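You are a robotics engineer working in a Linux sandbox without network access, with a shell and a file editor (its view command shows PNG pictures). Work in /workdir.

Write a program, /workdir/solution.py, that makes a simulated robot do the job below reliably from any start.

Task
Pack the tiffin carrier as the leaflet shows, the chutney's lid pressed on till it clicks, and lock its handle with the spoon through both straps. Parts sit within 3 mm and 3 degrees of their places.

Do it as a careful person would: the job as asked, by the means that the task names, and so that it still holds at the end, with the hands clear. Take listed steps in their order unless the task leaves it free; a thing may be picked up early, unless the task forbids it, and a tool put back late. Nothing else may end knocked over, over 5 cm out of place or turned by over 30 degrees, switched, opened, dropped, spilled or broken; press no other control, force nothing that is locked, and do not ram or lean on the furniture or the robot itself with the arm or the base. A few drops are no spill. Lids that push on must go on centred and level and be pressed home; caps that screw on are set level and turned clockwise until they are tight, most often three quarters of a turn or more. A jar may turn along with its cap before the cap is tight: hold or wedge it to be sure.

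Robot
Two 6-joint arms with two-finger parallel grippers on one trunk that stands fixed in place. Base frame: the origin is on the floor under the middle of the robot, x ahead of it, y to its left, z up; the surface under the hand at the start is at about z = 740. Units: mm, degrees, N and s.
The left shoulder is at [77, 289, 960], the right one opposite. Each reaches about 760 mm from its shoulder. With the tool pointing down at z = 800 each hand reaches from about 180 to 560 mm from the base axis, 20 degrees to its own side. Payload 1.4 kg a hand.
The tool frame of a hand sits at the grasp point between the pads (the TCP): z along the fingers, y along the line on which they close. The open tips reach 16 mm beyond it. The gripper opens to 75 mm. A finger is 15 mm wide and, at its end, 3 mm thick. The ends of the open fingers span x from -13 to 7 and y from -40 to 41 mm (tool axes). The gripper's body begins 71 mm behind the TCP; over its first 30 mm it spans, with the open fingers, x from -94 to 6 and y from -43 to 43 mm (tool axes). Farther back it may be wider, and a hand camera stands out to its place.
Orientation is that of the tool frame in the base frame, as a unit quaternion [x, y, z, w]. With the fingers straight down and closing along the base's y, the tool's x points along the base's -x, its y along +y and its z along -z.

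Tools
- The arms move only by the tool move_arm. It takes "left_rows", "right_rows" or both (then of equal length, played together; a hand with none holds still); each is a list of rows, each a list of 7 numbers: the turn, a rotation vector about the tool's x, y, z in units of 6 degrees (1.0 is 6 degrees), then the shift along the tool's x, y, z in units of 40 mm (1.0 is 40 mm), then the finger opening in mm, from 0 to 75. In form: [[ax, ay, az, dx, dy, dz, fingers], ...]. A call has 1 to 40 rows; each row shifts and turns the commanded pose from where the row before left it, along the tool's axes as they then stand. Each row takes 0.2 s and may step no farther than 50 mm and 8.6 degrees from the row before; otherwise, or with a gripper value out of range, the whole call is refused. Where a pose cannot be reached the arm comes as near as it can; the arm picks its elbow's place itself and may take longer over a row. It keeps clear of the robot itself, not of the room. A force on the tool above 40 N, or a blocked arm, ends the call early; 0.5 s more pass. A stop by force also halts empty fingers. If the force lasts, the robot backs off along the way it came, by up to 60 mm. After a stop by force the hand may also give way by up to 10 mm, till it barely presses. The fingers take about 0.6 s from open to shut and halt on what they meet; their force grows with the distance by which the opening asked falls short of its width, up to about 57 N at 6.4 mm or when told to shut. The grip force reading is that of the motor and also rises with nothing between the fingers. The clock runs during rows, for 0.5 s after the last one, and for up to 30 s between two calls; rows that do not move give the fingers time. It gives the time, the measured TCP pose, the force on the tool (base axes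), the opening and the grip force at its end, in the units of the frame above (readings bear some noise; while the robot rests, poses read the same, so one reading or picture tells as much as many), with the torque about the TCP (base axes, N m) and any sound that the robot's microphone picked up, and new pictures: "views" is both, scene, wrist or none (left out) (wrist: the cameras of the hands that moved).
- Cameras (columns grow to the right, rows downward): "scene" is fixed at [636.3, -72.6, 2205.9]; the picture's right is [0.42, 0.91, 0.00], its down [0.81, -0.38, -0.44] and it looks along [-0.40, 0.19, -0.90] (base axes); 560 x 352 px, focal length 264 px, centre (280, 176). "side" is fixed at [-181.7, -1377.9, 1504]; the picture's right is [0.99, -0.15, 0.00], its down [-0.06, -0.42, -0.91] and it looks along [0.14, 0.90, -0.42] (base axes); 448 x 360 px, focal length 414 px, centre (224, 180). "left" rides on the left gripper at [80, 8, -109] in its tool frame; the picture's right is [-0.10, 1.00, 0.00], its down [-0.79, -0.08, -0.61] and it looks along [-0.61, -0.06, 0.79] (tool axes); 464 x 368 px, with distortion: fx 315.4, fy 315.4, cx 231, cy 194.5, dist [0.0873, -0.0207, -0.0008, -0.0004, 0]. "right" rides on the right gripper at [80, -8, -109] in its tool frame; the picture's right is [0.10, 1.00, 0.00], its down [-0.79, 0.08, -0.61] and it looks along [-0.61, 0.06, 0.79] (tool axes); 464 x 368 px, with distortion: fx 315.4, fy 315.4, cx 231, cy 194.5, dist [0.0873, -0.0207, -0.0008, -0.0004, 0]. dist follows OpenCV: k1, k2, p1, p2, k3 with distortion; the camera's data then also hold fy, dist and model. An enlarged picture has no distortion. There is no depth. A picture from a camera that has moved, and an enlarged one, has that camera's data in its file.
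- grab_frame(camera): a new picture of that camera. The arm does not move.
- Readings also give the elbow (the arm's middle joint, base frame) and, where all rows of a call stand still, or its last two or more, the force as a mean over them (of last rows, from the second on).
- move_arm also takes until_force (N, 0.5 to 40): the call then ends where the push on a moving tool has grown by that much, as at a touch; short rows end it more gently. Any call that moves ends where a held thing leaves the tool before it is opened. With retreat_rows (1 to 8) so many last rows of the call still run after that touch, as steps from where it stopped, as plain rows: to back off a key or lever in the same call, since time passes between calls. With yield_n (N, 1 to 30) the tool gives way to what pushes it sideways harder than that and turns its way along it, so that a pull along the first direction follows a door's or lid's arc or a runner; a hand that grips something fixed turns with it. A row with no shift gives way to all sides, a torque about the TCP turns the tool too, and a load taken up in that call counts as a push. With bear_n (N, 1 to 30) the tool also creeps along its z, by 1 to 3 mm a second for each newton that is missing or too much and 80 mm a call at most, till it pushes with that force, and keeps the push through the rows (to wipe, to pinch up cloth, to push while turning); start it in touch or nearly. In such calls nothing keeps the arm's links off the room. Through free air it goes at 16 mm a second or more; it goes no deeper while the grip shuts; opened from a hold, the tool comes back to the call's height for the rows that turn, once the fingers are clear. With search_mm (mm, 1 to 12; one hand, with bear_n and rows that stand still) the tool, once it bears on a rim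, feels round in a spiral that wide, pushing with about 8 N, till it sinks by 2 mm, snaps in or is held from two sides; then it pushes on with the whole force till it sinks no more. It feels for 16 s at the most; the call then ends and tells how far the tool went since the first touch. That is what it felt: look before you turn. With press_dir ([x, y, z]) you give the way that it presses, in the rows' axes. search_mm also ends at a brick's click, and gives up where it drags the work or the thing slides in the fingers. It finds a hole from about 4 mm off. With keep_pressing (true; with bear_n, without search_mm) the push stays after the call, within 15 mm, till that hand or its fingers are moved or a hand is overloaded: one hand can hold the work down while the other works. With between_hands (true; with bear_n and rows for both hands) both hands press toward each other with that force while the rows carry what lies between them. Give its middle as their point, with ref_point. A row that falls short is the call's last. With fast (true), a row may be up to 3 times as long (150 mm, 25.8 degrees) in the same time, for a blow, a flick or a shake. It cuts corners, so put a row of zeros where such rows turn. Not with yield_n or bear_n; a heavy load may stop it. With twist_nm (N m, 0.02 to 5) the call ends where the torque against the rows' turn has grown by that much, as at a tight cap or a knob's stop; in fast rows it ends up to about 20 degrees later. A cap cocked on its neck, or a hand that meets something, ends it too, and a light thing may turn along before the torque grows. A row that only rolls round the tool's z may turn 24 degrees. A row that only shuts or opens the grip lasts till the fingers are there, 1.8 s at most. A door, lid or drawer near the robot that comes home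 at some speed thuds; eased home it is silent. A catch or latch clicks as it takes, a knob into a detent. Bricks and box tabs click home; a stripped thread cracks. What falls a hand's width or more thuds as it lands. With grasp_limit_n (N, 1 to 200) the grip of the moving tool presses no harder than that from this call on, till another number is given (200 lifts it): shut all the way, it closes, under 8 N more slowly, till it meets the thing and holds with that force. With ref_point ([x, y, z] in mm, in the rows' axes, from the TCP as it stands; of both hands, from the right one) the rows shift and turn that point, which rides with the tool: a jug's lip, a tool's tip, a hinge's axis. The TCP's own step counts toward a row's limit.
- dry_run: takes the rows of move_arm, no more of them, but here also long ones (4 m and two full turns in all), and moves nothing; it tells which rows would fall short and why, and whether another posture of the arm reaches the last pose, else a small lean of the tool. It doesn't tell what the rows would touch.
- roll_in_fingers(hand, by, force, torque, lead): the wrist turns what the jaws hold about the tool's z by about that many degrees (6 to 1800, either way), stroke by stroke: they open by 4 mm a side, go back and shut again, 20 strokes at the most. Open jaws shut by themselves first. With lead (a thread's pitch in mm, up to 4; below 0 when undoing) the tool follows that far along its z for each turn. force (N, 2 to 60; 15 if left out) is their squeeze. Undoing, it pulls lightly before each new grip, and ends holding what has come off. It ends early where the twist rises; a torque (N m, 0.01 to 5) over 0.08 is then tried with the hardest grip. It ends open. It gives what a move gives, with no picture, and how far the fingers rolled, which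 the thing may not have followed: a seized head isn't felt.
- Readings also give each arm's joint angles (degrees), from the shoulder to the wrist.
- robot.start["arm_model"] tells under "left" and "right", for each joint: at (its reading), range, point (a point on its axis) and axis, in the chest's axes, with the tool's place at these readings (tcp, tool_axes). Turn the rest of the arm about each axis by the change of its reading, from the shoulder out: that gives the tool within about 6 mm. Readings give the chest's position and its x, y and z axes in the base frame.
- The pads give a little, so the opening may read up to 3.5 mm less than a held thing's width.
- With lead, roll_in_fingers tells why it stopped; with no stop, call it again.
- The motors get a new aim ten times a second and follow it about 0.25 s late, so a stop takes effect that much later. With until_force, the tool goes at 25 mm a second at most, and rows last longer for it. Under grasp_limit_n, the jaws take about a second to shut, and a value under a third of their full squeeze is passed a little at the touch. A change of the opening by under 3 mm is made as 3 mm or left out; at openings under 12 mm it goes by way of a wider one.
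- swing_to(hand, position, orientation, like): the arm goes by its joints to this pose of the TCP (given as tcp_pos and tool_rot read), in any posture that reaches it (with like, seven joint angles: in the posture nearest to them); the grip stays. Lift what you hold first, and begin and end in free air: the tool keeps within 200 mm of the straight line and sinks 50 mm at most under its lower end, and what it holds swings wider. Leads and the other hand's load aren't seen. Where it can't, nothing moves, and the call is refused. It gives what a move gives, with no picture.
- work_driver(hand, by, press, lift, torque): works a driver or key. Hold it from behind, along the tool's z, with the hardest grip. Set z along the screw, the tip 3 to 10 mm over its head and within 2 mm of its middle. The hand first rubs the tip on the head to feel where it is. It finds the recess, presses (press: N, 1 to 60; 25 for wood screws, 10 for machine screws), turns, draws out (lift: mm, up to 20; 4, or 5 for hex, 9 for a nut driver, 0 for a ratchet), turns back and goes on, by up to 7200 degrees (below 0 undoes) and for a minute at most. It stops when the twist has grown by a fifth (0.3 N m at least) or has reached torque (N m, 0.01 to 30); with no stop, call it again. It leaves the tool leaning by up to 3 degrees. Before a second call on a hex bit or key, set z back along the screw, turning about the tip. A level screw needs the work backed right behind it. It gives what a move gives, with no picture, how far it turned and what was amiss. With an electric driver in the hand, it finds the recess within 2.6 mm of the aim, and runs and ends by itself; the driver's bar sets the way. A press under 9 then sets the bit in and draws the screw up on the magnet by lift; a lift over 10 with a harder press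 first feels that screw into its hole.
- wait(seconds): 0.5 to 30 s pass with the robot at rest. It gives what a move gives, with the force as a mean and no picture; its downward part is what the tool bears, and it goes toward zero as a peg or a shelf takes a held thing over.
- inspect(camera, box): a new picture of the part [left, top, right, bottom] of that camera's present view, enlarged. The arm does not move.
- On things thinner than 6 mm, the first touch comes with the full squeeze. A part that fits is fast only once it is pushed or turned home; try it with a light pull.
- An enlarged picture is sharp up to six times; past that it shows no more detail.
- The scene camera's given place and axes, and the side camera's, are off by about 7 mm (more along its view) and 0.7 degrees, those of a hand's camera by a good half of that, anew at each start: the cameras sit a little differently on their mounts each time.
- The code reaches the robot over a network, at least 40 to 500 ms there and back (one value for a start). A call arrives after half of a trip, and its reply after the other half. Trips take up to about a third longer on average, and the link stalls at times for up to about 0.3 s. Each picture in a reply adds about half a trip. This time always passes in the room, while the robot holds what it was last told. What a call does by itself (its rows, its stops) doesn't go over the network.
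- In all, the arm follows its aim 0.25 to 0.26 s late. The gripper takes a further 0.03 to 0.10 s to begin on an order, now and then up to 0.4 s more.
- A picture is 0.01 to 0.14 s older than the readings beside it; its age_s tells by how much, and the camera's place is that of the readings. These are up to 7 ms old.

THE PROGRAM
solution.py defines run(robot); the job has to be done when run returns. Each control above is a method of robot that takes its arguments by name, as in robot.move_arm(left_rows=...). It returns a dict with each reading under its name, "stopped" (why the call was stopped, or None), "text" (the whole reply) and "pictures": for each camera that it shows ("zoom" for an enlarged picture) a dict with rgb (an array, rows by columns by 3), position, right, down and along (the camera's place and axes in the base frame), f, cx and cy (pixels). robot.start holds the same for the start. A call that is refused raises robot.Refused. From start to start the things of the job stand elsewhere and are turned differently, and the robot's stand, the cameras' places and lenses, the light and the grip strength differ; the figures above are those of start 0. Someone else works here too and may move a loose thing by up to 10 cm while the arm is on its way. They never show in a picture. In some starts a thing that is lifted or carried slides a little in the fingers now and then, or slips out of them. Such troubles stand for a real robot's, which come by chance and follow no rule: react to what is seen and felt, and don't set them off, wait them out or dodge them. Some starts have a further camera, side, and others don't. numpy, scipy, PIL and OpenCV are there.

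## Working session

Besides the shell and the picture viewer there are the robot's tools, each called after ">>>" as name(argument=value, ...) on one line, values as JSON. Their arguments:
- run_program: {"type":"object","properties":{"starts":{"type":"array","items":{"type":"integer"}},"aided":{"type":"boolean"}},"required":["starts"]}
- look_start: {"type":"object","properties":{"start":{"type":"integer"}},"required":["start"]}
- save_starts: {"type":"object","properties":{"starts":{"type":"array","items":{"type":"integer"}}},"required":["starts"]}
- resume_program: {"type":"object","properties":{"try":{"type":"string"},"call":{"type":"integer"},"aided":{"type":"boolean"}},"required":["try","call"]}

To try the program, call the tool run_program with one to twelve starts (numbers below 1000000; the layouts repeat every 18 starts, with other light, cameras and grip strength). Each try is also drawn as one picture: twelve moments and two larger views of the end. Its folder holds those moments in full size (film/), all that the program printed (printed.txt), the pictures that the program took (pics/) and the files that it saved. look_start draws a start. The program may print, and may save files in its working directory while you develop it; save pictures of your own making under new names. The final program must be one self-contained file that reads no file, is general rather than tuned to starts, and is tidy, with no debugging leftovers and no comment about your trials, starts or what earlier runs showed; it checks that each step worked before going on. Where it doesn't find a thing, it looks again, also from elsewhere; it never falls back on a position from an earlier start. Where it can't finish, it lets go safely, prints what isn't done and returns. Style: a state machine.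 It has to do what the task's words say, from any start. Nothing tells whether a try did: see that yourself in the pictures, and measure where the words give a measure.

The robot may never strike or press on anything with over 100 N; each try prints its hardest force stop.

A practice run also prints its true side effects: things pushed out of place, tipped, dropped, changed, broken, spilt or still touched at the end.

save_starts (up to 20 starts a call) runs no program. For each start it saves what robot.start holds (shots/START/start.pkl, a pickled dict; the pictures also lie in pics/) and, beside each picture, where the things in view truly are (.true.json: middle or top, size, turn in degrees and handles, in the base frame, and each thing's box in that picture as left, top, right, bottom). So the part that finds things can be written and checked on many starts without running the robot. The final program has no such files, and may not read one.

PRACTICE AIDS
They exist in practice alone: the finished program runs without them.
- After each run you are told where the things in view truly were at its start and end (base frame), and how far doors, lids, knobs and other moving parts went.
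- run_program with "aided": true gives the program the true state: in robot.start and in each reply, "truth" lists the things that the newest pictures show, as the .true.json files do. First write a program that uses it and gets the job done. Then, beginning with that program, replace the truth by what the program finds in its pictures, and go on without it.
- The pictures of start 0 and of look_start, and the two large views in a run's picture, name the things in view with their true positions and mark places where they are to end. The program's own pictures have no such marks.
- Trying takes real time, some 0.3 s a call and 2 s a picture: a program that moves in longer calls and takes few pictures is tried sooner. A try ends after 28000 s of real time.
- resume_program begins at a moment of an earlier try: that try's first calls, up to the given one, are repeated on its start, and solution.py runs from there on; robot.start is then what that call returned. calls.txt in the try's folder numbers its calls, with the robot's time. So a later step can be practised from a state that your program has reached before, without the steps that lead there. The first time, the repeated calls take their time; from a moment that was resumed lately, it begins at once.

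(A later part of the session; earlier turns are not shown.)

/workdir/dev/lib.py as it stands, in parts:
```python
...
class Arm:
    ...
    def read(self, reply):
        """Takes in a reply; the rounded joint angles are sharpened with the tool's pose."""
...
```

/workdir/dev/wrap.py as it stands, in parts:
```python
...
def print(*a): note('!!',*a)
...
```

>>> run_program(starts=[125,126,127,128,129,130,131,132,133,134,135,136])

```text
start 125: the program ran to its end; ended at 2433 s after 1080 calls; force stops 0; side effects: none; picture: runs/063_start125/film.png
truly, at the start (base frame, mm): carrier frame middle [422.0, 87.0, 824.0], turned -94.0 degrees; tiffin tin middle [266.0, 261.0, 763.0], turned 91.0 degrees; tiffin tin middle [291.0, 405.0, 763.0], turned 91.0 degrees; tiffin tin middle [449.0, 458.0, 763.0], turned 95.0 degrees; shallow tiffin lid middle [461.0, 271.0, 748.0], turned 83.0 degrees; fried paddu dumpling middle [287.0, -29.0, 757.0], turned -131.0 degrees; fried paddu dumpling middle [276.0, -132.0, 757.0], turned -50.0 degrees; fried paddu dumpling middle [274.0, -212.0, 757.0], turned -13.0 degrees; fried paddu dumpling middle [414.0, -281.0, 754.0], turned 71.0 degrees; small idli middle [361.0, -91.0, 754.0], turned 110.0 degrees; small idli middle [488.0, -265.0, 753.0], turned -63.0 degrees; small idli middle [458.0, -36.0, 754.0], turned -89.0 degrees; boondi laddu middle [436.0, -138.0, 759.0], turned 172.0 degrees; boondi laddu middle [642.0, -189.0, 755.0], turned 147.0 degrees; chutney cup middle [559.0, 86.0, 754.0], turned -67.0 degrees; carrier handle middle [581.0, 433.0, 763.0], turned -102.0 degrees
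truly, at the end (base frame, mm): carrier frame middle [423.0, 88.0, 824.0], turned -93.0 degrees; tiffin tin middle [424.0, 87.0, 851.0], turned -37.0 degrees; tiffin tin middle [424.0, 88.0, 767.0], turned -102.0 degrees; tiffin tin middle [425.0, 87.0, 809.0], turned 51.0 degrees; shallow tiffin lid middle [424.0, 88.0, 878.0], turned -22.0 degrees; fried paddu dumpling middle [402.0, 113.0, 761.0], turned -34.0 degrees; fried paddu dumpling middle [400.0, 67.0, 761.0], turned -64.0 degrees; fried paddu dumpling middle [445.0, 65.0, 761.0], turned 13.0 degrees; fried paddu dumpling middle [447.0, 110.0, 761.0], turned 88.0 degrees; small idli middle [407.0, 63.0, 800.0], turned -54.0 degrees; small idli middle [454.0, 85.0, 800.0], turned -76.0 degrees; small idli middle [411.0, 115.0, 800.0], turned 7.0 degrees; boondi laddu middle [397.0, 64.0, 847.0], turned 98.0 degrees; boondi laddu middle [400.0, 113.0, 847.0], turned -106.0 degrees; chutney cup middle [441.0, 86.0, 846.0], turned 9.0 degrees; carrier handle middle [423.0, 87.0, 910.0], turned 87.0 degrees

start 126: the program ran to its end; ended at 2150 s after 995 calls; force stops 0; side effects: none; picture: runs/063_start126/film.png
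truly, at the start (base frame, mm): carrier frame middle [400.0, 45.0, 824.0], turned -77.0 degrees; tiffin tin middle [242.0, 222.0, 763.0], turned 76.0 degrees; tiffin tin middle [258.0, 403.0, 763.0], turned 104.0 degrees; tiffin tin middle [424.0, 420.0, 763.0], turned 96.0 degrees; shallow tiffin lid middle [396.0, 254.0, 748.0], turned 90.0 degrees; fried paddu dumpling middle [223.0, -103.0, 757.0], turned -90.0 degrees; fried paddu dumpling middle [301.0, -208.0, 757.0], turned -8.0 degrees; fried paddu dumpling middle [393.0, -349.0, 753.0], turned -135.0 degrees; fried paddu dumpling middle [549.0, -273.0, 753.0], turned 15.0 degrees; small idli middle [297.0, -79.0, 754.0], turned 14.0 degrees; small idli middle [204.0, -273.0, 754.0], turned 3.0 degrees; small idli middle [391.0, -93.0, 754.0], turned -115.0 degrees; boondi laddu middle [376.0, -196.0, 759.0], turned 169.0 degrees; boondi laddu middle [503.0, -190.0, 755.0], turned 53.0 degrees; chutney cup middle [225.0, 79.0, 754.0], turned 61.0 degrees; carrier handle middle [558.0, 206.0, 763.0], turned 84.0 degrees
truly, at the end (base frame, mm): carrier frame middle [400.0, 45.0, 824.0], turned -77.0 degrees; tiffin tin middle [401.0, 45.0, 767.0], turned 113.0 degrees; tiffin tin middle [400.0, 44.0, 851.0], turned -33.0 degrees; tiffin tin middle [400.0, 44.0, 809.0], turned 70.0 degrees; shallow tiffin lid middle [400.0, 45.0, 879.0], turned 123.0 degrees; fried paddu dumpling middle [384.0, 18.0, 761.0], turned -93.0 degrees; fried paddu dumpling middle [374.0, 62.0, 761.0], turned -26.0 degrees; fried paddu dumpling middle [416.0, 73.0, 761.0], turned -101.0 degrees; fried paddu dumpling middle [427.0, 28.0, 761.0], turned -38.0 degrees; small idli middle [381.0, 68.0, 800.0], turned -94.0 degrees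; small idli middle [428.0, 52.0, 800.0], turned -125.0 degrees; small idli middle [391.0, 17.0, 800.0], turned 92.0 degrees; boondi laddu middle [370.0, 63.0, 847.0], turned -163.0 degrees; boondi laddu middle [382.0, 16.0, 847.0], turned -30.0 degrees; chutney cup middle [419.0, 50.0, 846.0], turned -36.0 degrees; carrier handle middle [399.0, 46.0, 911.0], turned 103.0 degrees

start 127: the program ran to its end; ended at 2320 s after 1040 calls; force stops 0; side effects: none; picture: runs/063_start127/film.png
truly, at the start (base frame, mm): carrier frame middle [403.0, 57.0, 824.0], turned -94.0 degrees; tiffin tin middle [276.0, 221.0, 763.0], turned 93.0 degrees; tiffin tin middle [285.0, 391.0, 763.0], turned 83.0 degrees; tiffin tin middle [464.0, 420.0, 763.0], turned -94.0 degrees; shallow tiffin lid middle [511.0, 246.0, 748.0], turned 90.0 degrees; fried paddu dumpling middle [330.0, -106.0, 757.0], turned -128.0 degrees; fried paddu dumpling middle [401.0, -85.0, 757.0], turned -98.0 degrees; fried paddu dumpling middle [279.0, -180.0, 757.0], turned 64.0 degrees; fried paddu dumpling middle [436.0, -346.0, 753.0], turned 21.0 degrees; small idli middle [623.0, -321.0, 750.0], turned 172.0 degrees; small idli middle [359.0, -193.0, 754.0], turned 93.0 degrees; small idli middle [566.0, 130.0, 750.0], turned -108.0 degrees; boondi laddu middle [429.0, -176.0, 759.0], turned 173.0 degrees; boondi laddu middle [304.0, -257.0, 759.0], turned -161.0 degrees; carrier handle middle [644.0, 377.0, 763.0], turned -108.0 degrees; long locking spoon middle [564.0, -164.0, 756.0], turned -97.0 degrees
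truly, at the end (base frame, mm): carrier frame middle [403.0, 57.0, 824.0], turned -94.0 degrees; tiffin tin middle [403.0, 55.0, 809.0], turned -61.0 degrees; tiffin tin middle [403.0, 56.0, 767.0], turned -110.0 degrees; tiffin tin middle [403.0, 56.0, 851.0], turned -108.0 degrees; shallow tiffin lid middle [403.0, 56.0, 879.0], turned 81.0 degrees; fried paddu dumpling middle [424.0, 31.0, 761.0], turned -132.0 degrees; fried paddu dumpling middle [383.0, 81.0, 761.0], turned 27.0 degrees; fried paddu dumpling middle [380.0, 36.0, 761.0], turned 51.0 degrees; fried paddu dumpling middle [427.0, 78.0, 761.0], turned 88.0 degrees; small idli middle [433.0, 53.0, 800.0], turned -172.0 degrees; small idli middle [391.0, 83.0, 800.0], turned 125.0 degrees; small idli middle [388.0, 33.0, 800.0], turned -166.0 degrees; boondi laddu middle [378.0, 34.0, 847.0], turned 93.0 degrees; chutney cup middle [420.0, 54.0, 846.0], turned -180.0 degrees; carrier handle middle [403.0, 56.0, 911.0], turned -94.0 degrees; long locking spoon middle [401.0, 43.0, 890.0], turned -94.0 degrees

start 128: the program ran to its end; ended at 2334 s after 996 calls; force stops 0; side effects: none; picture: runs/063_start128/film.png
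truly, at the start (base frame, mm): carrier frame middle [418.0, -36.0, 824.0], turned -81.0 degrees; tiffin tin middle [267.0, 91.0, 763.0], turned 89.0 degrees; tiffin tin middle [321.0, 259.0, 763.0], turned 89.0 degrees; tiffin tin middle [479.0, 343.0, 763.0], turned 102.0 degrees; shallow tiffin lid middle [467.0, 123.0, 748.0], turned 90.0 degrees; fried paddu dumpling middle [272.0, -202.0, 757.0], turned -85.0 degrees; fried paddu dumpling middle [334.0, -188.0, 757.0], turned 9.0 degrees; fried paddu dumpling middle [318.0, -378.0, 757.0], turned -56.0 degrees; fried paddu dumpling middle [554.0, -146.0, 753.0], turned 88.0 degrees; small idli middle [648.0, -335.0, 750.0], turned -122.0 degrees; small idli middle [340.0, -290.0, 754.0], turned -105.0 degrees; small idli middle [467.0, -180.0, 754.0], turned 172.0 degrees; boondi laddu middle [432.0, -282.0, 759.0], turned 174.0 degrees; boondi laddu middle [421.0, -410.0, 759.0], turned 68.0 degrees; chutney cup middle [299.0, -95.0, 754.0], turned 76.0 degrees; carrier handle middle [575.0, 168.0, 763.0], turned -93.0 degrees
truly, at the end (base frame, mm): carrier frame middle [418.0, -36.0, 824.0], turned -81.0 degrees; tiffin tin middle [419.0, -36.0, 851.0], turned -42.0 degrees; tiffin tin middle [417.0, -36.0, 767.0], turned -46.0 degrees; tiffin tin middle [418.0, -37.0, 809.0], turned 42.0 degrees; shallow tiffin lid middle [418.0, -36.0, 879.0], turned 93.0 degrees; fried paddu dumpling middle [393.0, -17.0, 761.0], turned 23.0 degrees; fried paddu dumpling middle [443.0, -55.0, 761.0], turned 10.0 degrees; small idli middle [447.0, -31.0, 800.0], turned -134.0 degrees; small idli middle [399.0, -14.0, 800.0], turned -51.0 degrees; small idli middle [407.0, -65.0, 800.0], turned -70.0 degrees;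 boondi laddu middle [391.0, -15.0, 847.0], turned 41.0 degrees; boondi laddu middle [399.0, -63.0, 847.0], turned 58.0 degrees; carrier handle middle [417.0, -36.0, 911.0], turned -81.0 degrees; long locking spoon middle [421.0, -51.0, 890.0], turned -82.0 degrees; green chutney lid middle [436.0, -34.0, 857.0], turned 124.0 degrees; noodle sieve middle [493.0, 515.0, 746.0], turned 90.0 degrees

start 129: the program ran to its end; ended at 3207 s after 1505 calls; force stops 0; side effects: none; picture: runs/063_start129/film.png
truly, at the start (base frame, mm): carrier frame middle [479.0, -61.0, 824.0], turned -101.0 degrees; tiffin tin middle [347.0, 101.0, 763.0], turned 86.0 degrees; tiffin tin middle [327.0, 259.0, 763.0], turned 80.0 degrees; tiffin tin middle [497.0, 311.0, 763.0], turned 102.0 degrees; shallow tiffin lid middle [502.0, 133.0, 748.0], turned 83.0 degrees; fried paddu dumpling middle [377.0, -216.0, 757.0], turned -18.0 degrees; fried paddu dumpling middle [376.0, -307.0, 757.0], turned -94.0 degrees; fried paddu dumpling middle [314.0, -379.0, 757.0], turned -13.0 degrees; fried paddu dumpling middle [394.0, -446.0, 753.0], turned 131.0 degrees; small idli middle [361.0, -111.0, 750.0], turned 1.0 degrees; small idli middle [394.0, -382.0, 754.0], turned 98.0 degrees; small idli middle [515.0, -196.0, 754.0], turned 161.0 degrees; boondi laddu middle [593.0, -414.0, 755.0], turned -156.0 degrees; boondi laddu middle [516.0, -405.0, 759.0], turned 54.0 degrees; chutney cup middle [321.0, -33.0, 754.0], turned -24.0 degrees; carrier handle middle [662.0, 200.0, 763.0], turned -86.0 degrees
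truly, at the end (base frame, mm): carrier frame middle [479.0, -61.0, 824.0], turned -101.0 degrees; tiffin tin middle [480.0, -61.0, 767.0], turned 76.0 degrees; tiffin tin middle [480.0, -61.0, 809.0], turned -44.0 degrees; tiffin tin middle [480.0, -62.0, 851.0], turned 48.0 degrees; shallow tiffin lid middle [502.0, 133.0, 748.0], turned 83.0 degrees; fried paddu dumpling middle [497.0, -88.0, 761.0], turned -25.0 degrees; fried paddu dumpling middle [454.0, -80.0, 761.0], turned -5.0 degrees; fried paddu dumpling middle [462.0, -33.0, 761.0], turned -3.0 degrees; fried paddu dumpling middle [506.0, -42.0, 761.0], turned -167.0 degrees; small idli middle [471.0, -34.0, 800.0], turned 41.0 degrees; small idli middle [461.0, -83.0, 800.0], turned -108.0 degrees; small idli middle [509.0, -66.0, 800.0], turned 139.0 degrees; boondi laddu middle [461.0, -33.0, 847.0], turned -36.0 degrees; boondi laddu middle [451.0, -80.0, 847.0], turned 15.0 degrees; chutney cup middle [500.0, -66.0, 846.0], turned -74.0 degrees; carrier handle middle [662.0, 200.0, 763.0], turned -86.0 degrees

start 130: the program ran to its end; ended at 3392 s after 1525 calls; force stops 0; side effects: none; picture: runs/063_start130/film.png
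truly, at the start (base frame, mm): carrier frame middle [466.0, 66.0, 824.0], turned -92.0 degrees; tiffin tin middle [352.0, 227.0, 763.0], turned 95.0 degrees; tiffin tin middle [341.0, 396.0, 763.0], turned 100.0 degrees; tiffin tin middle [509.0, 407.0, 763.0], turned 79.0 degrees; shallow tiffin lid middle [522.0, 228.0, 748.0], turned 96.0 degrees; fried paddu dumpling middle [340.0, -53.0, 755.0], turned -58.0 degrees; fried paddu dumpling middle [508.0, -263.0, 757.0], turned 59.0 degrees; fried paddu dumpling middle [328.0, -300.0, 757.0], turned -14.0 degrees; fried paddu dumpling middle [412.0, -64.0, 757.0], turned 44.0 degrees; small idli middle [423.0, -252.0, 754.0], turned 85.0 degrees; small idli middle [401.0, -320.0, 754.0], turned -83.0 degrees; small idli middle [487.0, -110.0, 754.0], turned 138.0 degrees; boondi laddu middle [489.0, -190.0, 759.0], turned 175.0 degrees; boondi laddu middle [598.0, -299.0, 755.0], turned 101.0 degrees; chutney cup middle [637.0, 7.0, 754.0], turned 81.0 degrees; carrier handle middle [646.0, 256.0, 763.0], turned 83.0 degrees
truly, at the end (base frame, mm): carrier frame middle [463.0, 70.0, 824.0], turned -95.0 degrees; tiffin tin middle [463.0, 69.0, 809.0], turned -13.0 degrees; tiffin tin middle [463.0, 70.0, 767.0], turned -56.0 degrees; tiffin tin middle [463.0, 69.0, 851.0], turned 73.0 degrees; shallow tiffin lid middle [464.0, 68.0, 878.0], turned 80.0 degrees; fried paddu dumpling middle [439.0, 48.0, 761.0], turned -69.0 degrees; fried paddu dumpling middle [485.0, 93.0, 761.0], turned 11.0 degrees; fried paddu dumpling middle [484.0, 47.0, 761.0], turned -115.0 degrees; fried paddu dumpling middle [442.0, 97.0, 761.0], turned 112.0 degrees; small idli middle [450.0, 96.0, 800.0], turned 96.0 degrees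; small idli middle [447.0, 45.0, 800.0], turned 127.0 degrees; small idli middle [492.0, 67.0, 800.0], turned 173.0 degrees; boondi laddu middle [438.0, 47.0, 847.0], turned 104.0 degrees; boondi laddu middle [441.0, 95.0, 847.0], turned -156.0 degrees; chutney cup middle [481.0, 67.0, 846.0], turned 46.0 degrees; carrier handle middle [464.0, 69.0, 910.0], turned 85.0 degrees

start 131: the program ran to its end; ended at 2832 s after 1093 calls; force stops 0; side effects: none; picture: runs/063_start131/film.png
truly, at the start (base frame, mm): carrier frame middle [441.0, -73.0, 824.0], turned -77.0 degrees; tiffin tin middle [278.0, 93.0, 763.0], turned 92.0 degrees; tiffin tin middle [300.0, 290.0, 763.0], turned 92.0 degrees; tiffin tin middle [633.0, 309.0, 763.0], turned -92.0 degrees; shallow tiffin lid middle [454.0, 159.0, 748.0], turned 82.0 degrees; fried paddu dumpling middle [305.0, -185.0, 757.0], turned 57.0 degrees; fried paddu dumpling middle [303.0, -422.0, 757.0], turned 45.0 degrees; fried paddu dumpling middle [373.0, -446.0, 753.0], turned 80.0 degrees; fried paddu dumpling middle [579.0, -5.0, 753.0], turned 32.0 degrees; small idli middle [373.0, -300.0, 754.0], turned 63.0 degrees; small idli middle [508.0, -356.0, 753.0], turned -83.0 degrees; small idli middle [374.0, -224.0, 754.0], turned 160.0 degrees; boondi laddu middle [668.0, -337.0, 755.0], turned -45.0 degrees; boondi laddu middle [569.0, -401.0, 755.0], turned 21.0 degrees; chutney cup middle [293.0, -17.0, 754.0], turned 103.0 degrees; carrier handle middle [577.0, 136.0, 763.0], turned -107.0 degrees
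truly, at the end (base frame, mm): carrier frame middle [441.0, -73.0, 824.0], turned -77.0 degrees; tiffin tin middle [442.0, -74.0, 809.0], turned 30.0 degrees; tiffin tin middle [441.0, -74.0, 767.0], turned -38.0 degrees; tiffin tin middle [442.0, -75.0, 851.0], turned -157.0 degrees; shallow tiffin lid middle [442.0, -74.0, 879.0], turned 81.0 degrees; fried paddu dumpling middle [425.0, -101.0, 761.0], turned 40.0 degrees; fried paddu dumpling middle [415.0, -56.0, 761.0], turned 99.0 degrees; fried paddu dumpling middle [459.0, -44.0, 761.0], turned 136.0 degrees; fried paddu dumpling middle [469.0, -91.0, 761.0], turned 39.0 degrees; small idli middle [422.0, -52.0, 800.0], turned -73.0 degrees; small idli middle [472.0, -67.0, 800.0], turned -60.0 degrees; small idli middle [433.0, -104.0, 800.0], turned -47.0 degrees; boondi laddu middle [424.0, -102.0, 847.0], turned -74.0 degrees; boondi laddu middle [413.0, -56.0, 847.0], turned -115.0 degrees; chutney cup middle [459.0, -70.0, 846.0], turned 56.0 degrees; carrier handle middle [441.0, -75.0, 911.0], turned -76.0 degrees

start 132: the program ran to its end; ended at 2757 s after 1285 calls; force stops 0; side effects: none; picture: runs/063_start132/film.png
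truly, at the start (base frame, mm): carrier frame middle [457.0, 52.0, 824.0], turned 109.0 degrees; tiffin tin middle [252.0, 209.0, 763.0], turned 102.0 degrees; tiffin tin middle [303.0, 388.0, 763.0], turned 78.0 degrees; tiffin tin middle [466.0, 432.0, 763.0], turned 100.0 degrees; shallow tiffin lid middle [406.0, 214.0, 748.0], turned 89.0 degrees; fried paddu dumpling middle [221.0, -131.0, 757.0], turned -81.0 degrees; fried paddu dumpling middle [252.0, -347.0, 755.0], turned 117.0 degrees; fried paddu dumpling middle [372.0, -116.0, 757.0], turned 73.0 degrees; fried paddu dumpling middle [289.0, -93.0, 757.0], turned -44.0 degrees; small idli middle [307.0, -204.0, 754.0], turned 67.0 degrees; small idli middle [314.0, -284.0, 754.0], turned 104.0 degrees; small idli middle [557.0, -281.0, 750.0], turned 3.0 degrees; boondi laddu middle [387.0, -198.0, 759.0], turned 178.0 degrees; boondi laddu middle [232.0, -265.0, 759.0], turned 147.0 degrees; chutney cup middle [217.0, 88.0, 754.0], turned 63.0 degrees; carrier handle middle [521.0, 232.0, 763.0], turned -79.0 degrees
truly, at the end (base frame, mm): carrier frame middle [457.0, 52.0, 824.0], turned 109.0 degrees; tiffin tin middle [457.0, 52.0, 809.0], turned -28.0 degrees; tiffin tin middle [458.0, 51.0, 767.0], turned -85.0 degrees; tiffin tin middle [457.0, 52.0, 851.0], turned 78.0 degrees; shallow tiffin lid middle [457.0, 51.0, 878.0], turned 63.0 degrees; fried paddu dumpling middle [487.0, 37.0, 761.0], turned -11.0 degrees; fried paddu dumpling middle [472.0, 80.0, 761.0], turned 90.0 degrees; fried paddu dumpling middle [445.0, 23.0, 761.0], turned 73.0 degrees; fried paddu dumpling middle [430.0, 66.0, 761.0], turned -73.0 degrees; small idli middle [434.0, 72.0, 800.0], turned 161.0 degrees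; small idli middle [452.0, 24.0, 800.0], turned -71.0 degrees; small idli middle [486.0, 64.0, 800.0], turned 21.0 degrees; boondi laddu middle [426.0, 66.0, 847.0], turned -63.0 degrees; boondi laddu middle [442.0, 20.0, 847.0], turned -48.0 degrees; chutney cup middle [475.0, 57.0, 846.0], turned 12.0 degrees; carrier handle middle [457.0, 51.0, 910.0], turned -71.0 degrees

start 133: the program ran to its end; ended at 2177 s after 990 calls; force stops 0; side effects: none; picture: runs/063_start133/film.png
truly, at the start (base frame, mm): carrier frame middle [485.0, 157.0, 824.0], turned -169.0 degrees; tiffin tin middle [235.0, 307.0, 763.0], turned 105.0 degrees; tiffin tin middle [262.0, 477.0, 763.0], turned -1.0 degrees; tiffin tin middle [436.0, 560.0, 763.0], turned 2.0 degrees; shallow tiffin lid middle [401.0, 345.0, 748.0], turned 89.0 degrees; fried paddu dumpling middle [230.0, 0.0, 757.0], turned -88.0 degrees; fried paddu dumpling middle [313.0, 43.0, 757.0], turned -19.0 degrees; fried paddu dumpling middle [235.0, -97.0, 757.0], turned 109.0 degrees; fried paddu dumpling middle [329.0, -88.0, 757.0], turned -63.0 degrees; small idli middle [405.0, -163.0, 754.0], turned 141.0 degrees; small idli middle [493.0, -205.0, 750.0], turned 167.0 degrees; small idli middle [411.0, 10.0, 754.0], turned 172.0 degrees; boondi laddu middle [386.0, -87.0, 759.0], turned 171.0 degrees; boondi laddu middle [594.0, -182.0, 755.0], turned -121.0 degrees; chutney cup middle [238.0, 192.0, 754.0], turned 90.0 degrees; carrier handle middle [562.0, 389.0, 763.0], turned 96.0 degrees
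truly, at the end (base frame, mm): carrier frame middle [485.0, 157.0, 824.0], turned -169.0 degrees; tiffin tin middle [486.0, 157.0, 809.0], turned -151.0 degrees; tiffin tin middle [485.0, 156.0, 767.0], turned 19.0 degrees; tiffin tin middle [486.0, 157.0, 851.0], turned -113.0 degrees; shallow tiffin lid middle [485.0, 156.0, 878.0], turned -5.0 degrees; boondi laddu middle [504.0, 185.0, 847.0], turned 73.0 degrees; carrier handle middle [485.0, 156.0, 910.0], turned 11.0 degrees; long locking spoon middle [470.0, 155.0, 890.0], turned -169.0 degrees

start 134: the program ran to its end; ended at 2254 s after 1082 calls; force stops 0; side effects: none; picture: runs/063_start134/film.png
truly, at the start (base frame, mm): carrier frame middle [452.0, 80.0, 824.0], turned -93.0 degrees; tiffin tin middle [279.0, 251.0, 763.0], turned 104.0 degrees; tiffin tin middle [299.0, 444.0, 763.0], turned 68.0 degrees; tiffin tin middle [516.0, 524.0, 763.0], turned -7.0 degrees; shallow tiffin lid middle [484.0, 283.0, 748.0], turned 101.0 degrees; fried paddu dumpling middle [314.0, -15.0, 757.0], turned 147.0 degrees; fried paddu dumpling middle [305.0, -156.0, 757.0], turned 90.0 degrees; fried paddu dumpling middle [548.0, -241.0, 753.0], turned 8.0 degrees; fried paddu dumpling middle [614.0, 139.0, 753.0], turned 90.0 degrees; small idli middle [380.0, -143.0, 754.0], turned 63.0 degrees; small idli middle [465.0, -213.0, 754.0], turned -2.0 degrees; small idli middle [460.0, -32.0, 754.0], turned 109.0 degrees; boondi laddu middle [460.0, -143.0, 759.0], turned 174.0 degrees; boondi laddu middle [642.0, -224.0, 755.0], turned 76.0 degrees; chutney cup middle [305.0, 135.0, 754.0], turned -178.0 degrees; carrier handle middle [688.0, 378.0, 763.0], turned 0.0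 degrees
truly, at the end (base frame, mm): carrier frame middle [452.0, 80.0, 824.0], turned -93.0 degrees; tiffin tin middle [453.0, 80.0, 809.0], turned -44.0 degrees; tiffin tin middle [452.0, 80.0, 767.0], turned -94.0 degrees; tiffin tin middle [453.0, 79.0, 851.0], turned -20.0 degrees; shallow tiffin lid middle [452.0, 78.0, 878.0], turned 143.0 degrees; fried paddu dumpling middle [476.0, 102.0, 761.0], turned 69.0 degrees; fried paddu dumpling middle [473.0, 56.0, 761.0], turned 26.0 degrees; small idli middle [439.0, 105.0, 800.0], turned 20.0 degrees; boondi laddu middle [430.0, 105.0, 847.0], turned -158.0 degrees; carrier handle middle [453.0, 80.0, 910.0], turned -92.0 degrees; long locking spoon middle [452.0, 64.0, 890.0], turned -92.0 degrees

start 135: the program ran to its end; ended at 3411 s after 1497 calls; force stops 0; side effects: none; picture: runs/063_start135/film.png
truly, at the start (base frame, mm): carrier frame middle [498.0, -6.0, 824.0], turned 88.0 degrees; tiffin tin middle [286.0, 159.0, 763.0], turned 90.0 degrees; tiffin tin middle [271.0, 311.0, 763.0], turned 88.0 degrees; tiffin tin middle [443.0, 345.0, 763.0], turned 65.0 degrees; shallow tiffin lid middle [454.0, 155.0, 748.0], turned 83.0 degrees; fried paddu dumpling middle [475.0, -271.0, 757.0], turned 145.0 degrees; fried paddu dumpling middle [360.0, -336.0, 757.0], turned -145.0 degrees; fried paddu dumpling middle [282.0, -378.0, 755.0], turned 160.0 degrees; fried paddu dumpling middle [337.0, -115.0, 757.0], turned -172.0 degrees; small idli middle [351.0, -239.0, 754.0], turned 60.0 degrees; small idli middle [653.0, -350.0, 750.0], turned 77.0 degrees; small idli middle [365.0, -24.0, 750.0], turned 62.0 degrees; boondi laddu middle [632.0, -282.0, 755.0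], turned 87.0 degrees; boondi laddu middle [427.0, -366.0, 759.0], turned 78.0 degrees; chutney cup middle [274.0, 55.0, 754.0], turned -175.0 degrees; carrier handle middle [563.0, 220.0, 763.0], turned -90.0 degrees
truly, at the end (base frame, mm): carrier frame middle [551.0, 41.0, 824.0], turned 88.0 degrees; tiffin tin middle [549.0, 40.0, 809.0], turned -54.0 degrees; tiffin tin middle [550.0, 39.0, 851.0], turned -39.0 degrees; tiffin tin middle [550.0, 40.0, 767.0], turned -8.0 degrees; shallow tiffin lid middle [551.0, 40.0, 878.0], turned 102.0 degrees; fried paddu dumpling middle [573.0, 62.0, 761.0], turned -161.0 degrees; fried paddu dumpling middle [530.0, 64.0, 761.0], turned -170.0 degrees; fried paddu dumpling middle [573.0, 17.0, 761.0], turned 162.0 degrees; fried paddu dumpling middle [529.0, 17.0, 761.0], turned -162.0 degrees; small idli middle [536.0, 67.0, 800.0], turned 58.0 degrees; small idli middle [580.0, 40.0, 800.0], turned 28.0 degrees; small idli middle [535.0, 16.0, 800.0], turned 49.0 degrees; boondi laddu middle [527.0, 66.0, 847.0], turned 144.0 degrees; boondi laddu middle [525.0, 19.0, 847.0], turned 70.0 degrees; chutney cup middle [568.0, 39.0, 846.0], turned -67.0 degrees; carrier handle middle [552.0, 40.0, 910.0], turned -92.0 degrees

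start 136: the program ran to its end; ended at 2505 s after 1137 calls; force stops 0; side effects: none; picture: runs/063_start136/film.png
truly, at the start (base frame, mm): carrier frame middle [432.0, 100.0, 824.0], turned -87.0 degrees; tiffin tin middle [270.0, 282.0, 763.0], turned 92.0 degrees; tiffin tin middle [287.0, 429.0, 763.0], turned 89.0 degrees; tiffin tin middle [494.0, 515.0, 763.0], turned 99.0 degrees; shallow tiffin lid middle [452.0, 290.0, 748.0], turned 103.0 degrees; fried paddu dumpling middle [292.0, -62.0, 757.0], turned -86.0 degrees; fried paddu dumpling middle [365.0, -18.0, 757.0], turned 37.0 degrees; fried paddu dumpling middle [565.0, -267.0, 753.0], turned -147.0 degrees; fried paddu dumpling middle [544.0, 57.0, 753.0], turned 11.0 degrees; small idli middle [546.0, 150.0, 750.0], turned -103.0 degrees; small idli middle [373.0, -110.0, 754.0], turned -28.0 degrees; small idli middle [294.0, -222.0, 754.0], turned 28.0 degrees; boondi laddu middle [451.0, -144.0, 759.0], turned 173.0 degrees; boondi laddu middle [687.0, -188.0, 755.0], turned -174.0 degrees; chutney cup middle [254.0, 136.0, 754.0], turned 90.0 degrees; carrier handle middle [580.0, 343.0, 763.0], turned -72.0 degrees
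truly, at the end (base frame, mm): carrier frame middle [432.0, 100.0, 824.0], turned -87.0 degrees; tiffin tin middle [433.0, 99.0, 809.0], turned -75.0 degrees; tiffin tin middle [433.0, 99.0, 767.0], turned -89.0 degrees; tiffin tin middle [434.0, 99.0, 851.0], turned 92.0 degrees; shallow tiffin lid middle [433.0, 98.0, 878.0], turned 145.0 degrees; fried paddu dumpling middle [409.0, 121.0, 761.0], turned 37.0 degrees; fried paddu dumpling middle [411.0, 75.0, 761.0], turned 90.0 degrees; fried paddu dumpling middle [454.0, 123.0, 761.0], turned -84.0 degrees; fried paddu dumpling middle [455.0, 78.0, 761.0], turned -14.0 degrees; small idli middle [419.0, 74.0, 800.0], turned -155.0 degrees; small idli middle [417.0, 125.0, 800.0], turned 105.0 degrees; small idli middle [463.0, 102.0, 800.0], turned 101.0 degrees; boondi laddu middle [408.0, 121.0, 847.0], turned 77.0 degrees; boondi laddu middle [411.0, 75.0, 847.0], turned 54.0 degrees; chutney cup middle [451.0, 101.0, 846.0], turned -157.0 degrees; carrier handle middle [433.0, 99.0, 910.0], turned -87.0 degrees
```

```bash
cd /workdir/runs; for s in $(seq 125 136); do echo "## $s"; grep '!!' 063_start$s/trace.txt | grep -v 'OFF\|move_arm' | cut -c1-110; done
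```

```text
## 125
581 !! Setback: the idli is held up
1080 !! The carrier is packed and locked.
## 126
995 !! The carrier is packed and locked.
## 127
1040 !! The carrier is packed and locked.
## 128
996 !! The carrier is packed and locked.
## 129
984 !! Setback: the chutney cup is not where it was
1057 !! Setback: the chutney cup is not to be seen
1124 !! Setback: the chutney cup is not to be seen
1211 !! Setback: the chutney cup is not where it was
1248 !! Setback: the chutney cup is not where it was
1320 !! Setback: the chutney cup is not to be seen
1437 !! Setback: the chutney cup is not to be seen
1505 !! Setback: the chutney cup is not to be seen
1505 !! Not done: chutney cup not packed, chutney lid not packed, lid not packed, handle not packed, spoon not
## 130
282 !! Setback: the paddu has moved
295 !! Setback: the paddu is not where it was
479 !! Setback: the left arm was stopped: stopped in row 8 (left hand): the held thing left the tool; the comm
504 !! Setback: the left arm was stopped: stopped in row 8 (left hand): the held thing left the tool; the comm
583 !! Setback: the right arm was stopped: stopped in row 6 (right hand): the held thing left the tool; the co
1352 !! Setback: the spoon has slid in the fingers
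1525 !! The carrier is packed and locked.
## 131
286 !! Setback: the right arm was stopped: stopped in row 12 (right hand): the held thing left the tool; the c
1093 !! The carrier is packed and locked.
## 132
1285 !! The carrier is packed and locked.
## 133
990 !! The carrier is packed and locked.
## 134
1082 !! The carrier is packed and locked.
## 135
134 !! Setback: the frame is not where it was
322 !! Setback: the left arm was stopped: stopped in row 19 (left hand): the held thing left the tool; the com
855 !! Setback: the right arm was stopped: stopped in row 8 (right hand): the held thing left the tool; the co
1391 !! Setback: the right arm was stopped: stopped in row 8 (right hand): the held thing left the tool; the c
1497 !! The carrier is packed and locked.
## 136
1137 !! The carrier is packed and locked.
```

```bash
cd /workdir/runs && grep '==\|!!' 063_start129/trace.txt | awk '$1>680' | cut -c1-90 | head -30; awk '$1>=940 && $1<=996' 063_start129/trace.txt | sed 's/\] \[[^]]*\]$/]/; s/\(seen [0-9.]*\).*/\1/' | cut -c1-130 | grep -v settle
```

```text
682 == PLACED [1.1 -0.1 -0.1] t0.6 
684 == MOVE 10 chutney cup r 40,20,0 -10,20,0 m-0.6 
726 == PLACED [1 -0.5 -1.] t0.6 
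728 == MOVE 12 laddu r 70,10,-5 30,10,-5 m-2.4 
769 !! OFF [-1.9 1.3 0.1] t0.0 [11]
770 == NUDGE 12 laddu r 20,10,-5 20,10,-5 m-4.4 
795 == PLACED [0.9 -0.6 0.3] t0.0 [11]
796 == MOVE 11 laddu r -10,45,0 110,45,0 m-2.4 
850 == PLACED [0.8 -0.7 -0.3] t0.0 
852 == MOVE 13 chutney lid r 50,40,0 -10,40,0 m-2.4 
893 !! OFF [-1.5 3.2 1.8] t0.4 
894 == MOVE 13 chutney lid r 20,25,0 25,25,0 m-5.9 
936 !! OFF [-1.2 2.6 5.2] t15.8 [12]
938 == NUDGE 12 laddu r 19,10,-5 19,10,-5 m-7.2 
965 == PLACED [0.7 -1 -0.5] t0.0 [10]
967 == NUDGE 10 chutney cup r 10,19,0 10,19,0 m-12.0 
984 !! Setback: the chutney cup is not where it was
1057 !! Setback: the chutney cup is not to be seen
1124 !! Setback: the chutney cup is not to be seen
1195 !! OFF [-0.5 2.7 -1.4] t1.4 
1198 == NUDGE 10 chutney cup r -10,20,1 -10,20,1 m-13.9 
1211 !! Setback: the chutney cup is not where it was
1230 !! OFF [2.7 -2.8 -3.3] t1.3 
1232 == NUDGE 10 chutney cup r 0,45,-1 0,45,-1 m-14.9 
1248 !! Setback: the chutney cup is not where it was
1320 !! Setback: the chutney cup is not to be seen
1437 !! Setback: the chutney cup is not to be seen
1505 !! Setback: the chutney cup is not to be seen
1505 !! Not done: chutney cup not packed, chutney lid not packed, lid not packed, handle n
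942 F200 laddu [192] [452 -77.6 830.8] d [-0.1 -0.2 0.7 0 0 -0.] sup 1.00 seen 0.62
944 F201 laddu [193] [450.8 -77.6 831.] d [-1.2 0 0.1 0 0 -0.] sup 1.00 seen 0.55
947 fingers r (np.float64(36.900000000000006),) 37.0 0.1
948 fingers r (0, 2) 31.5 2.3
956 -- release 227 448
957 fingers r (37,) 37.4 0.0
961 fingers r (75,) 75.0 0.1
961 -- choose 227 448
961 -- check 227 448
965 F202 tin [194] [481.5 -57.8 824.4] d [0.3 -0.4 -0.4 0 0 0.] sup 0.86 seen 0.74
965 F203 tin [195] [479.2 -59.9 824.9] d [-2.3 -2.1 0.4 0 0 0.] sup 0.92 seen 0.74
965 F204 laddu [194, 195] [452.2 -76.5 828.9] d [0.4 0.1 -0.5 0 0 -0.] sup 0.99 seen 1.66
965 F205 laddu [194, 195] [461.7 -29.6 828.9] d [0.7 0.5 -1 0 0 -0.] sup 0.96 seen 1.59
965 F206 chutney cup [194, 195] [502.2 -62.2 827.7] d [0 0.1 -0.9 0.2 1.2 -0.] sup 0.96 seen 0.53
965 == PLACED [0.7 -1 -0.5] t0.0 [10]
965 -- choose 231 448
967 -- plan 231 448
967 == NUDGE 10 chutney cup r 10,19,0 10,19,0 m-12.0 
968 fingers r (51,) 51.0 0.0
970 F207 chutney cup [196] [501.9 -61.8 827.7] d [-0.3 0.4 0 0 0 0.] sup 0.91 seen 0.36
975 F208 chutney cup [197] [502.1 -61 827.9] d [0.2 0.8 0.2 0 0 0.] sup 0.91 seen 0.36
983 fingers r (34, 15) 48.9 16.8
984 fingers r (51,) 51.9 0.0
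984 !! Setback: the chutney cup is not where it was
984 -- recover 232 448
987 fingers r (75,) 75.0 0.0
987 -- choose 232 448
987 -- search 232 448
```

```bash
cd /workdir/runs && awk '$1>=846 && $1<=938' 063_start129/trace.txt | sed 's/\(seen [0-9.]*\).*/\1/' | cut -c1-130 | grep -v ' -- ' | awk '!/settle/ || ($1>872 && $1<886) || ($1>912 && $1<930)'; ls 063_start129/pics | grep zoom.png | awk -F_ '$1>850 && $1<1060 {printf "%s ",$1}'; cat ../dev/../src/bb_parts.py | sed -n 10,24p
```

```text
846 fingers r (75,) 74.8 0.0
850 F163 tin [172] [479.5 -57 825.1] d [-0.4 1.7 -1.6 0 0 -0.] sup 0.92 seen 0.67
850 F164 tin [173] [479.6 -58.6 825.7] d [0.1 -1.6 0.6 0 0 -0.] sup 0.86 seen 0.78
850 F165 laddu [172, 173] [459.2 -28.7 829.8] d [-0.9 -0.3 -0.3 0 0 0.] sup 0.99 seen 1.66
850 F166 laddu [172, 173] [450.2 -76.5 830.2] d [-0.4 -0.5 -0.2 0 0 0.] sup 0.96 seen 1.59
850 F167 chutney cup [172, 173] [496.2 -60.8 829.2] d [-0.2 -0.4 -0.3 0.1 -0.3 0.] sup 0.95 seen 1.64
850 == PLACED [0.8 -0.7 -0.3] t0.0 
852 == MOVE 13 chutney lid r 50,40,0 -10,40,0 m-2.4 
853 fingers r (62,) 61.7 0.0
856 F168 chutney lid [174] [640.2 -71.2 737.1] d [0.7 0.8 -1.7 0 0 -0.] sup 0.86 seen 0.74
858 F169 chutney lid [175] [640.5 -71.6 737.2] d [1.2 0.8 -0.8 0 0 -0.] sup 0.82 seen 0.61
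858 F170 chutney lid [175] [640.7 -71.4 737.1] d [1.4 1 -0.9 0 0 -0.] sup 0.79 seen 0.61
862 fingers r (38, 12) 48.1 15.8
867 F171 chutney lid [176] [620.5 -94.9 833.2] d [0 0.1 1 -0.2 0.1 -0.1] sup 0.97 seen 0.35
869 F172 tin [177] [479.9 -57.7 827.6] d [0.5 -0.6 2.5 0 0 -0.] sup 0.91 seen 0.53
869 F173 chutney cup [177] [497 -62 831.1] d [-0.3 -0.4 -0.3 0 0 0.] sup 1.00 seen 0.66
872 F174 chutney lid [178] [497.2 -62.3 887.5] d [-0.1 0 -0.2 0 -0.1 -0.] sup 0.97 seen 0.34
877 F175 tin [179] [478.8 -57 827.1] d [-1.8 0.8 -0.1 0 0 -0.] sup 0.89 seen 0.59
877 F176 tin [180] [478.3 -56.9 828.1] d [-2.2 1 0.8 0 0 0.] sup 0.88 seen 0.41
877 F177 chutney lid [179, 180] [498.2 -62.4 888.2] d [1.1 0 0.9 1 1 -0.] sup 0.94 seen 0.60
880 settle r [487.2 -60.3 895.9] [-0.3 -0.2 0.2 0.3 0.3 0.] F [-4.4 -3.6 -0.3]
881 settle r [487.2 -60.3 880.1] [-0.4 -0.4 0.1 0.1 0.1 0.] F [0.8 0.7 1.6]
882 settle r [487.2 -60.3 880.1] [-0.4 -0.2 0.2 0.3 0.1 -0.2] F [-0.1 0.1 -0.2]
884 settle r [487.2 -60.3 864.6] [3.9 0.7 4.2 0.3 -1 0.1] F [2 2.1 4.6]
885 fingers r (55,) 54.8 0.1
889 fingers r (75,) 75.0 0.1
893 F178 tin [181] [480.6 -58.3 825.6] d [0.1 -0.5 -1.6 0 0 -0.] sup 0.92 seen 0.73
893 F179 tin [182] [478.9 -56.2 825.3] d [-1.7 2.1 -0.4 0 0 -0.] sup 0.81 seen 0.67
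893 F180 tin [182] [478.9 -56.2 825.2] d [-1.7 2.2 -0.4 0 0 -0.] sup 0.80 seen 0.67
893 F181 chutney lid [181, 182] [500.4 -61.7 850.7] d [-0.7 0.1 1.8 -0.4 -0.1 -0.] sup 0.99 seen 1.37
893 F182 laddu [181, 182] [460.2 -30.1 830.4] d [-0.1 -0.1 0.2 0 0 0.] sup 1.00 seen 1.69
893 F183 laddu [181, 182] [451.3 -77.7 830.7] d [0 0.1 -0.1 0 0 0.] sup 0.99 seen 1.45
893 !! OFF [-1.5 3.2 1.8] t0.4 
894 == MOVE 13 chutney lid r 20,25,0 25,25,0 m-5.9 
895 fingers r (55,) 54.8 0.1
897 F184 chutney lid [183] [500.8 -61 850.7] d [0.4 0.7 0 0 0 0.] sup 0.97 seen 0.63
899 F185 chutney lid [184] [501 -61.9 850.7] d [0.2 -0.9 0 0 0 0.] sup 0.96 seen 0.64
904 fingers r (38, 12) 48.1 12.5
907 F186 chutney lid [185] [501.4 -61.7 886.9] d [0 0.3 0.6 -0.2 1.3 0.1] sup 0.95 seen 0.54
909 F187 tin [186] [480 -57.4 825.3] d [-0.5 0.9 -0.4 0 0 0.] sup 0.97 seen 0.54
909 F188 chutney cup [186] [500.7 -61.9 829.4] d [4.2 -0.2 0.4 0 0 -0.] sup 0.94 seen 0.29
912 F189 chutney lid [187] [502.6 -60.3 888.] d [0.2 0 0 -0.1 0 -0.] sup 0.97 seen 0.54
916 F190 tin [188] [479.5 -58.3 826.5] d [-0.5 -0.9 1.2 0 0 0.] sup 0.81 seen 0.56
916 F191 tin [188] [479.6 -58 826.8] d [-0.5 -0.6 1.5 0 0 0.] sup 0.80 seen 0.56
916 F192 tin [189] [480 -58.4 825.6] d [-0.1 -1 0.3 0 0 0.] sup 0.98 seen 0.72
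916 F193 chutney lid [188, 189] [501.6 -58.7 889.1] d [-1.1 1.5 1 1.7 -0.4 0.1] sup 0.98 seen 0.96
919 settle r [496.7 -65.4 896.3] [-0.4 -0.4 -0.7 0.2 0.2 0.] F [2.7 1.2 0.6]
922 settle r [496.7 -65.4 880.2] [-0.8 -0.5 0.8 0.2 0.2 0.1] F [-1.2 -0.2 -1.9]
926 settle r [496.7 -65.4 880.2] [0.2 -0.1 -0.3 0.2 0.2 0.1] F [0.7 -0.5 -2.3]
928 settle r [496.7 -65.4 864.7] [4.4 1.9 11.4 0.8 -1.3 -0.1] F [1.6 1.5 6.2]
929 fingers r (55,) 55.0 0.1
932 fingers r (75,) 75.0 0.0
936 F194 tin [190] [481.2 -57.4 824.8] d [1.1 0 -0.5 0 0 0.] sup 0.87 seen 0.73
936 F195 tin [191] [480.1 -57.3 825.8] d [-1.1 0.2 1 0 0 0.] sup 0.87 seen 0.69
936 F196 chutney lid [190, 191] [504.9 -62.8 848.6] d [-1.6 -3 0.2 -2.3 -2.8 0.] sup 0.62 seen 1.34
936 F197 chutney lid [190, 191] [504.7 -61.2 853.7] d [-1.8 -1.3 5.2 -1.5 15.7 0.1] sup 0.98 seen 1.44
936 F198 laddu [190, 191] [460.7 -29.7 830.3] d [-0.1 -0.6 0.7 0 0 -0.] sup 0.96 seen 1.41
936 F199 laddu [190, 191] [452.1 -77.4 830.2] d [0.2 -0.6 0.3 0 0 -0.] sup 0.97 seen 1.61
936 !! OFF [-1.2 2.6 5.2] t15.8 [12]
938 == NUDGE 12 laddu r 19,10,-5 19,10,-5 m-7.2 
1000 1006 1008 1027 1029 1034 1039 1054 1056 1058 853 855 859 864 880 882 885 887 889 909 912 918 920 929 931 934 936 939 954 956 960 962 970 972 975 977 979 997 
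FRAME = Shape("frame", rings=[(0, 65, 0, 3), (58, 61, 2, 7)],
              boxes=both_ends([[(62.2, -11, 0), (64.8, 11, 150)], [(62.2, -11, 150), (64.8, -6.2, 161.3)],
                               [(62.2, 6.2, 150), (64.8, 11, 161.3)], [(62.2, -8, 158), (64.8, 8, 165)],
                               [(62.2, -6, 165), (64.8, 6, 168)]]),
              circles=[(65, 3)], lines=both_ends(strap_face(62.2) + strap_face(64.8)))
FRAME_FOOT = Shape("frame's foot", rings=FRAME.rings, circles=[(65, 3), (61, 7), (58, 7)])
STRAP_EDGES = Shape("straps", rings=FRAME.rings, lines=both_ends(strap_face(63.5)), spacing=6)
TIN = Shape("tin", rings=[(0, 56.2, 0, 5), (57.2, 60, 5.6, 46.8)], circles=[(59.4, 47), (57.8, 47), (60, 5.6)])
LID = Shape("lid", rings=[(0, 56.2, 0, 5), (57.2, 60, 5.6, 16.8)], circles=[(59.4, 17), (57.8, 17), (60, 5.6)])
CUP = Shape("chutney cup", rings=[(0, 19, 0, 2.2), (0, 22, 2.2, 25), (20.8, 22, 25, 27.6)],
            circles=[(22, 27.6), (20.8, 27.6), (22, 2.2)])
CAP = Shape("chutney lid", rings=[(0, 23.3, 0, 11.4), (23, 24, 0, 10.6), (24, 24.8, 0, 2)],
            circles=[(24, 10.8), (24.8, 0.2)])
PADDU = Shape("paddu", balls=[[(0, 0, 13), (19.75, 19.75, 14.5)]], soft=True)
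```

```bash
cd /workdir/runs && python3 - <<'EOF'
import glob,re
for f in sorted(glob.glob('0[456]*/trace.txt')):
    if f[:3] not in ('051','052','053','054','055','056','058','063'): continue
    L=open(f).read().split('\n');out=[]
    for i,l in enumerate(L):
        if '== MOVE 13' in l and 'RELAY' not in l:
            last=None;res=None
            for m in L[i+1:]:
                if 'settle' in m and res is None: last=m
                if '-- release' in m: res=re.findall(r'\[([^]]*)\]',last)[1].split()[:3]
                if 'PLACED' in m or 'OFF' in m or 'Setback' in m:
                    out.append(l.split()[8]+' '+','.join(res or [])+' '+' '.join(m.split()[2:7]));break
    if out: print(f[4:-10].replace('start',''),' | '.join(out).replace('PLACED',''))
EOF
```

```text
71 21,15,0 -0.2,-0.8,1.1  [-0.3 0.2 0.5] t0.9
75 -11,40,0 0.5,0.1,3.8  [-0.2 0.2 1.3] t0.3
76 -27,15,0 0.5,-0.9,2.1  [0.1 0.1 1.3] t1.2
78 -6,15,0 0.8,-0.5,0.7  [-0.5 0.1 1.8] t1.2
79 91,-5,0 -0.2,-0.2,1.4  [-0.1 0.5 1.] t0.3
81 33,25,0 0.5,0.5,3.6  [-0.1 -0.1 2.3] t0.7
82 28,15,0 0.1,-1,1.1  [0.2 0.5 1.2] t1.3
83 -16,25,0 2.2,-1.3,3.5  [0.3 0.2 1.3] t0.4
85 -21,10,0  Setback: the left arm was
86 61,10,0 0.1,0.5,4.7  [-0.1 -0.3 1.3] t0.9
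88 -25,25,0 2.1,-1,3.7  [0.3 -0.5 1.] t0.8
83 -46,25,0 1.6,-0.8,3.5  [-1.4 1.4 0.7] t0.2
100 3,10,0 0.1,-0.2,1.5  [0 -0.9 1.4] t1.0
89 21,15,0 0.5,-0.3,0.7  [1.1 -1.4 0.2] t0.6
90 -143,10,0 -0.6,0.2,1.7  [-0.5 -0.2 0.7] t1.3
91 -4,5,0 -0.4,-0.7,1.4  [1 -1.5 1.4] t1.5
92 9,30,0 1.3,-0.9,4.3  [-0.4 1.3 1.6] t0.3
93 -11,40,0 1.7,-0.1,4 OFF [-2.4 1.5 2.] t1.0 | -11,30,0 0.1,0.2,3.7  [-0.1 -0.3 2.] t1.4
94 -2,15,0 1.3,-1.2,1.9  [0.8 -1.8 1.6] t1.0
95 13,15,0 0.9,0.6,2.1  [-0.4 0.8 1.2] t0.7
96 19,15,0 0.5,0.3,0.5  [0.9 -0.8 0.6] t0.7
97 92,-5,0 0.2,-0.1,1.6  [0.1 0.5 2.2] t1.1
98 23,15,0 0,0.4,1  [-0.3 -0.8 2.7] t0.8
99 32,25,0 1.4,0.4,3.1  [0.7 1.9 1.] t0.5
101 -23,25,0 1.7,-1,3.6  [0.1 1.3 1.1] t0.2
102 -23,25,0 1.3,-0.2,2.9  [-0.3 0.4 1.4] t0.1
103 -21,10,0 0.5,-0.3,1.6  [0.1 -0.4 1.9] t0.6
104 61,10,0 0.4,0.8,0.5  [-0.3 1 0.8] t0.1
105 -12,10,0 0.5,0.1,5.3  [0.6 0.7 1.3] t1.6
106 1,25,0 1,-0.1,2.4  [1.1 1.3 0.1] t0.4
107 -4,10,0 1,-1,1.7  [1.3 -0.3 0.8] t0.7
108 24,10,0 0.6,-0.3,0.8  [0.3 -0.8 0.6] t1.7
109 -3,5,0 -0.1,-0.4,2.9  [0.5 0 1.1] t0.8
110 9,30,0 1.7,-1.5,7  [0.1 1.3 1.] t0.3
111 -12,40,0 0.8,0.9,3.2  [-0.8 0.2 1.] t0.6
112 2,15,0 1.2,0.2,2.9  [-0.2 1 2.2] t0.1
125 -3,10,0 0.6,-1,1.1  [0.2 -0.8 1.7] t0.3
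126 -112,10,0 0.1,0.2,1.4  [-0.9 1.1 1.2] t0.8
127 -4,5,0 0.6,-0.2,1.7  [-0.1 -0.1 1.] t0.3
128 9,30,0 1.6,-0.4,2.1  [0.3 0.4 1.1] t2.0
129 -10,40,0 3.9,0.7,4.2 OFF [-1.5 3.2 1.8] t0.4 | 25,25,0 4.4,1.9,11.4 OFF [-1.2 2.6 5.2] t15.8
130 -6,15,0 -0.4,0,0.2  [-0.3 -2 0.2] t1.7
131 13,15,0 1.5,0.8,2.5  [-1 2.1 1.] t0.8
132 20,15,0 0.5,-1,1.5  [1.3 -1.7 1.4] t1.2
133 95,-5,0 0.5,-0.7,1.8  [-0.3 1 2.5] t1.0
134 -3,15,0 1,-0.3,1.7  [0.6 -0.6 1.9] t1.9
135 -7,35,0 1,-0.3,3.1  [1.2 0.5 2.5] t0.4
136 3,10,0 0.2,0.4,1.3  [0.3 -0.9 0.9] t0.2
```

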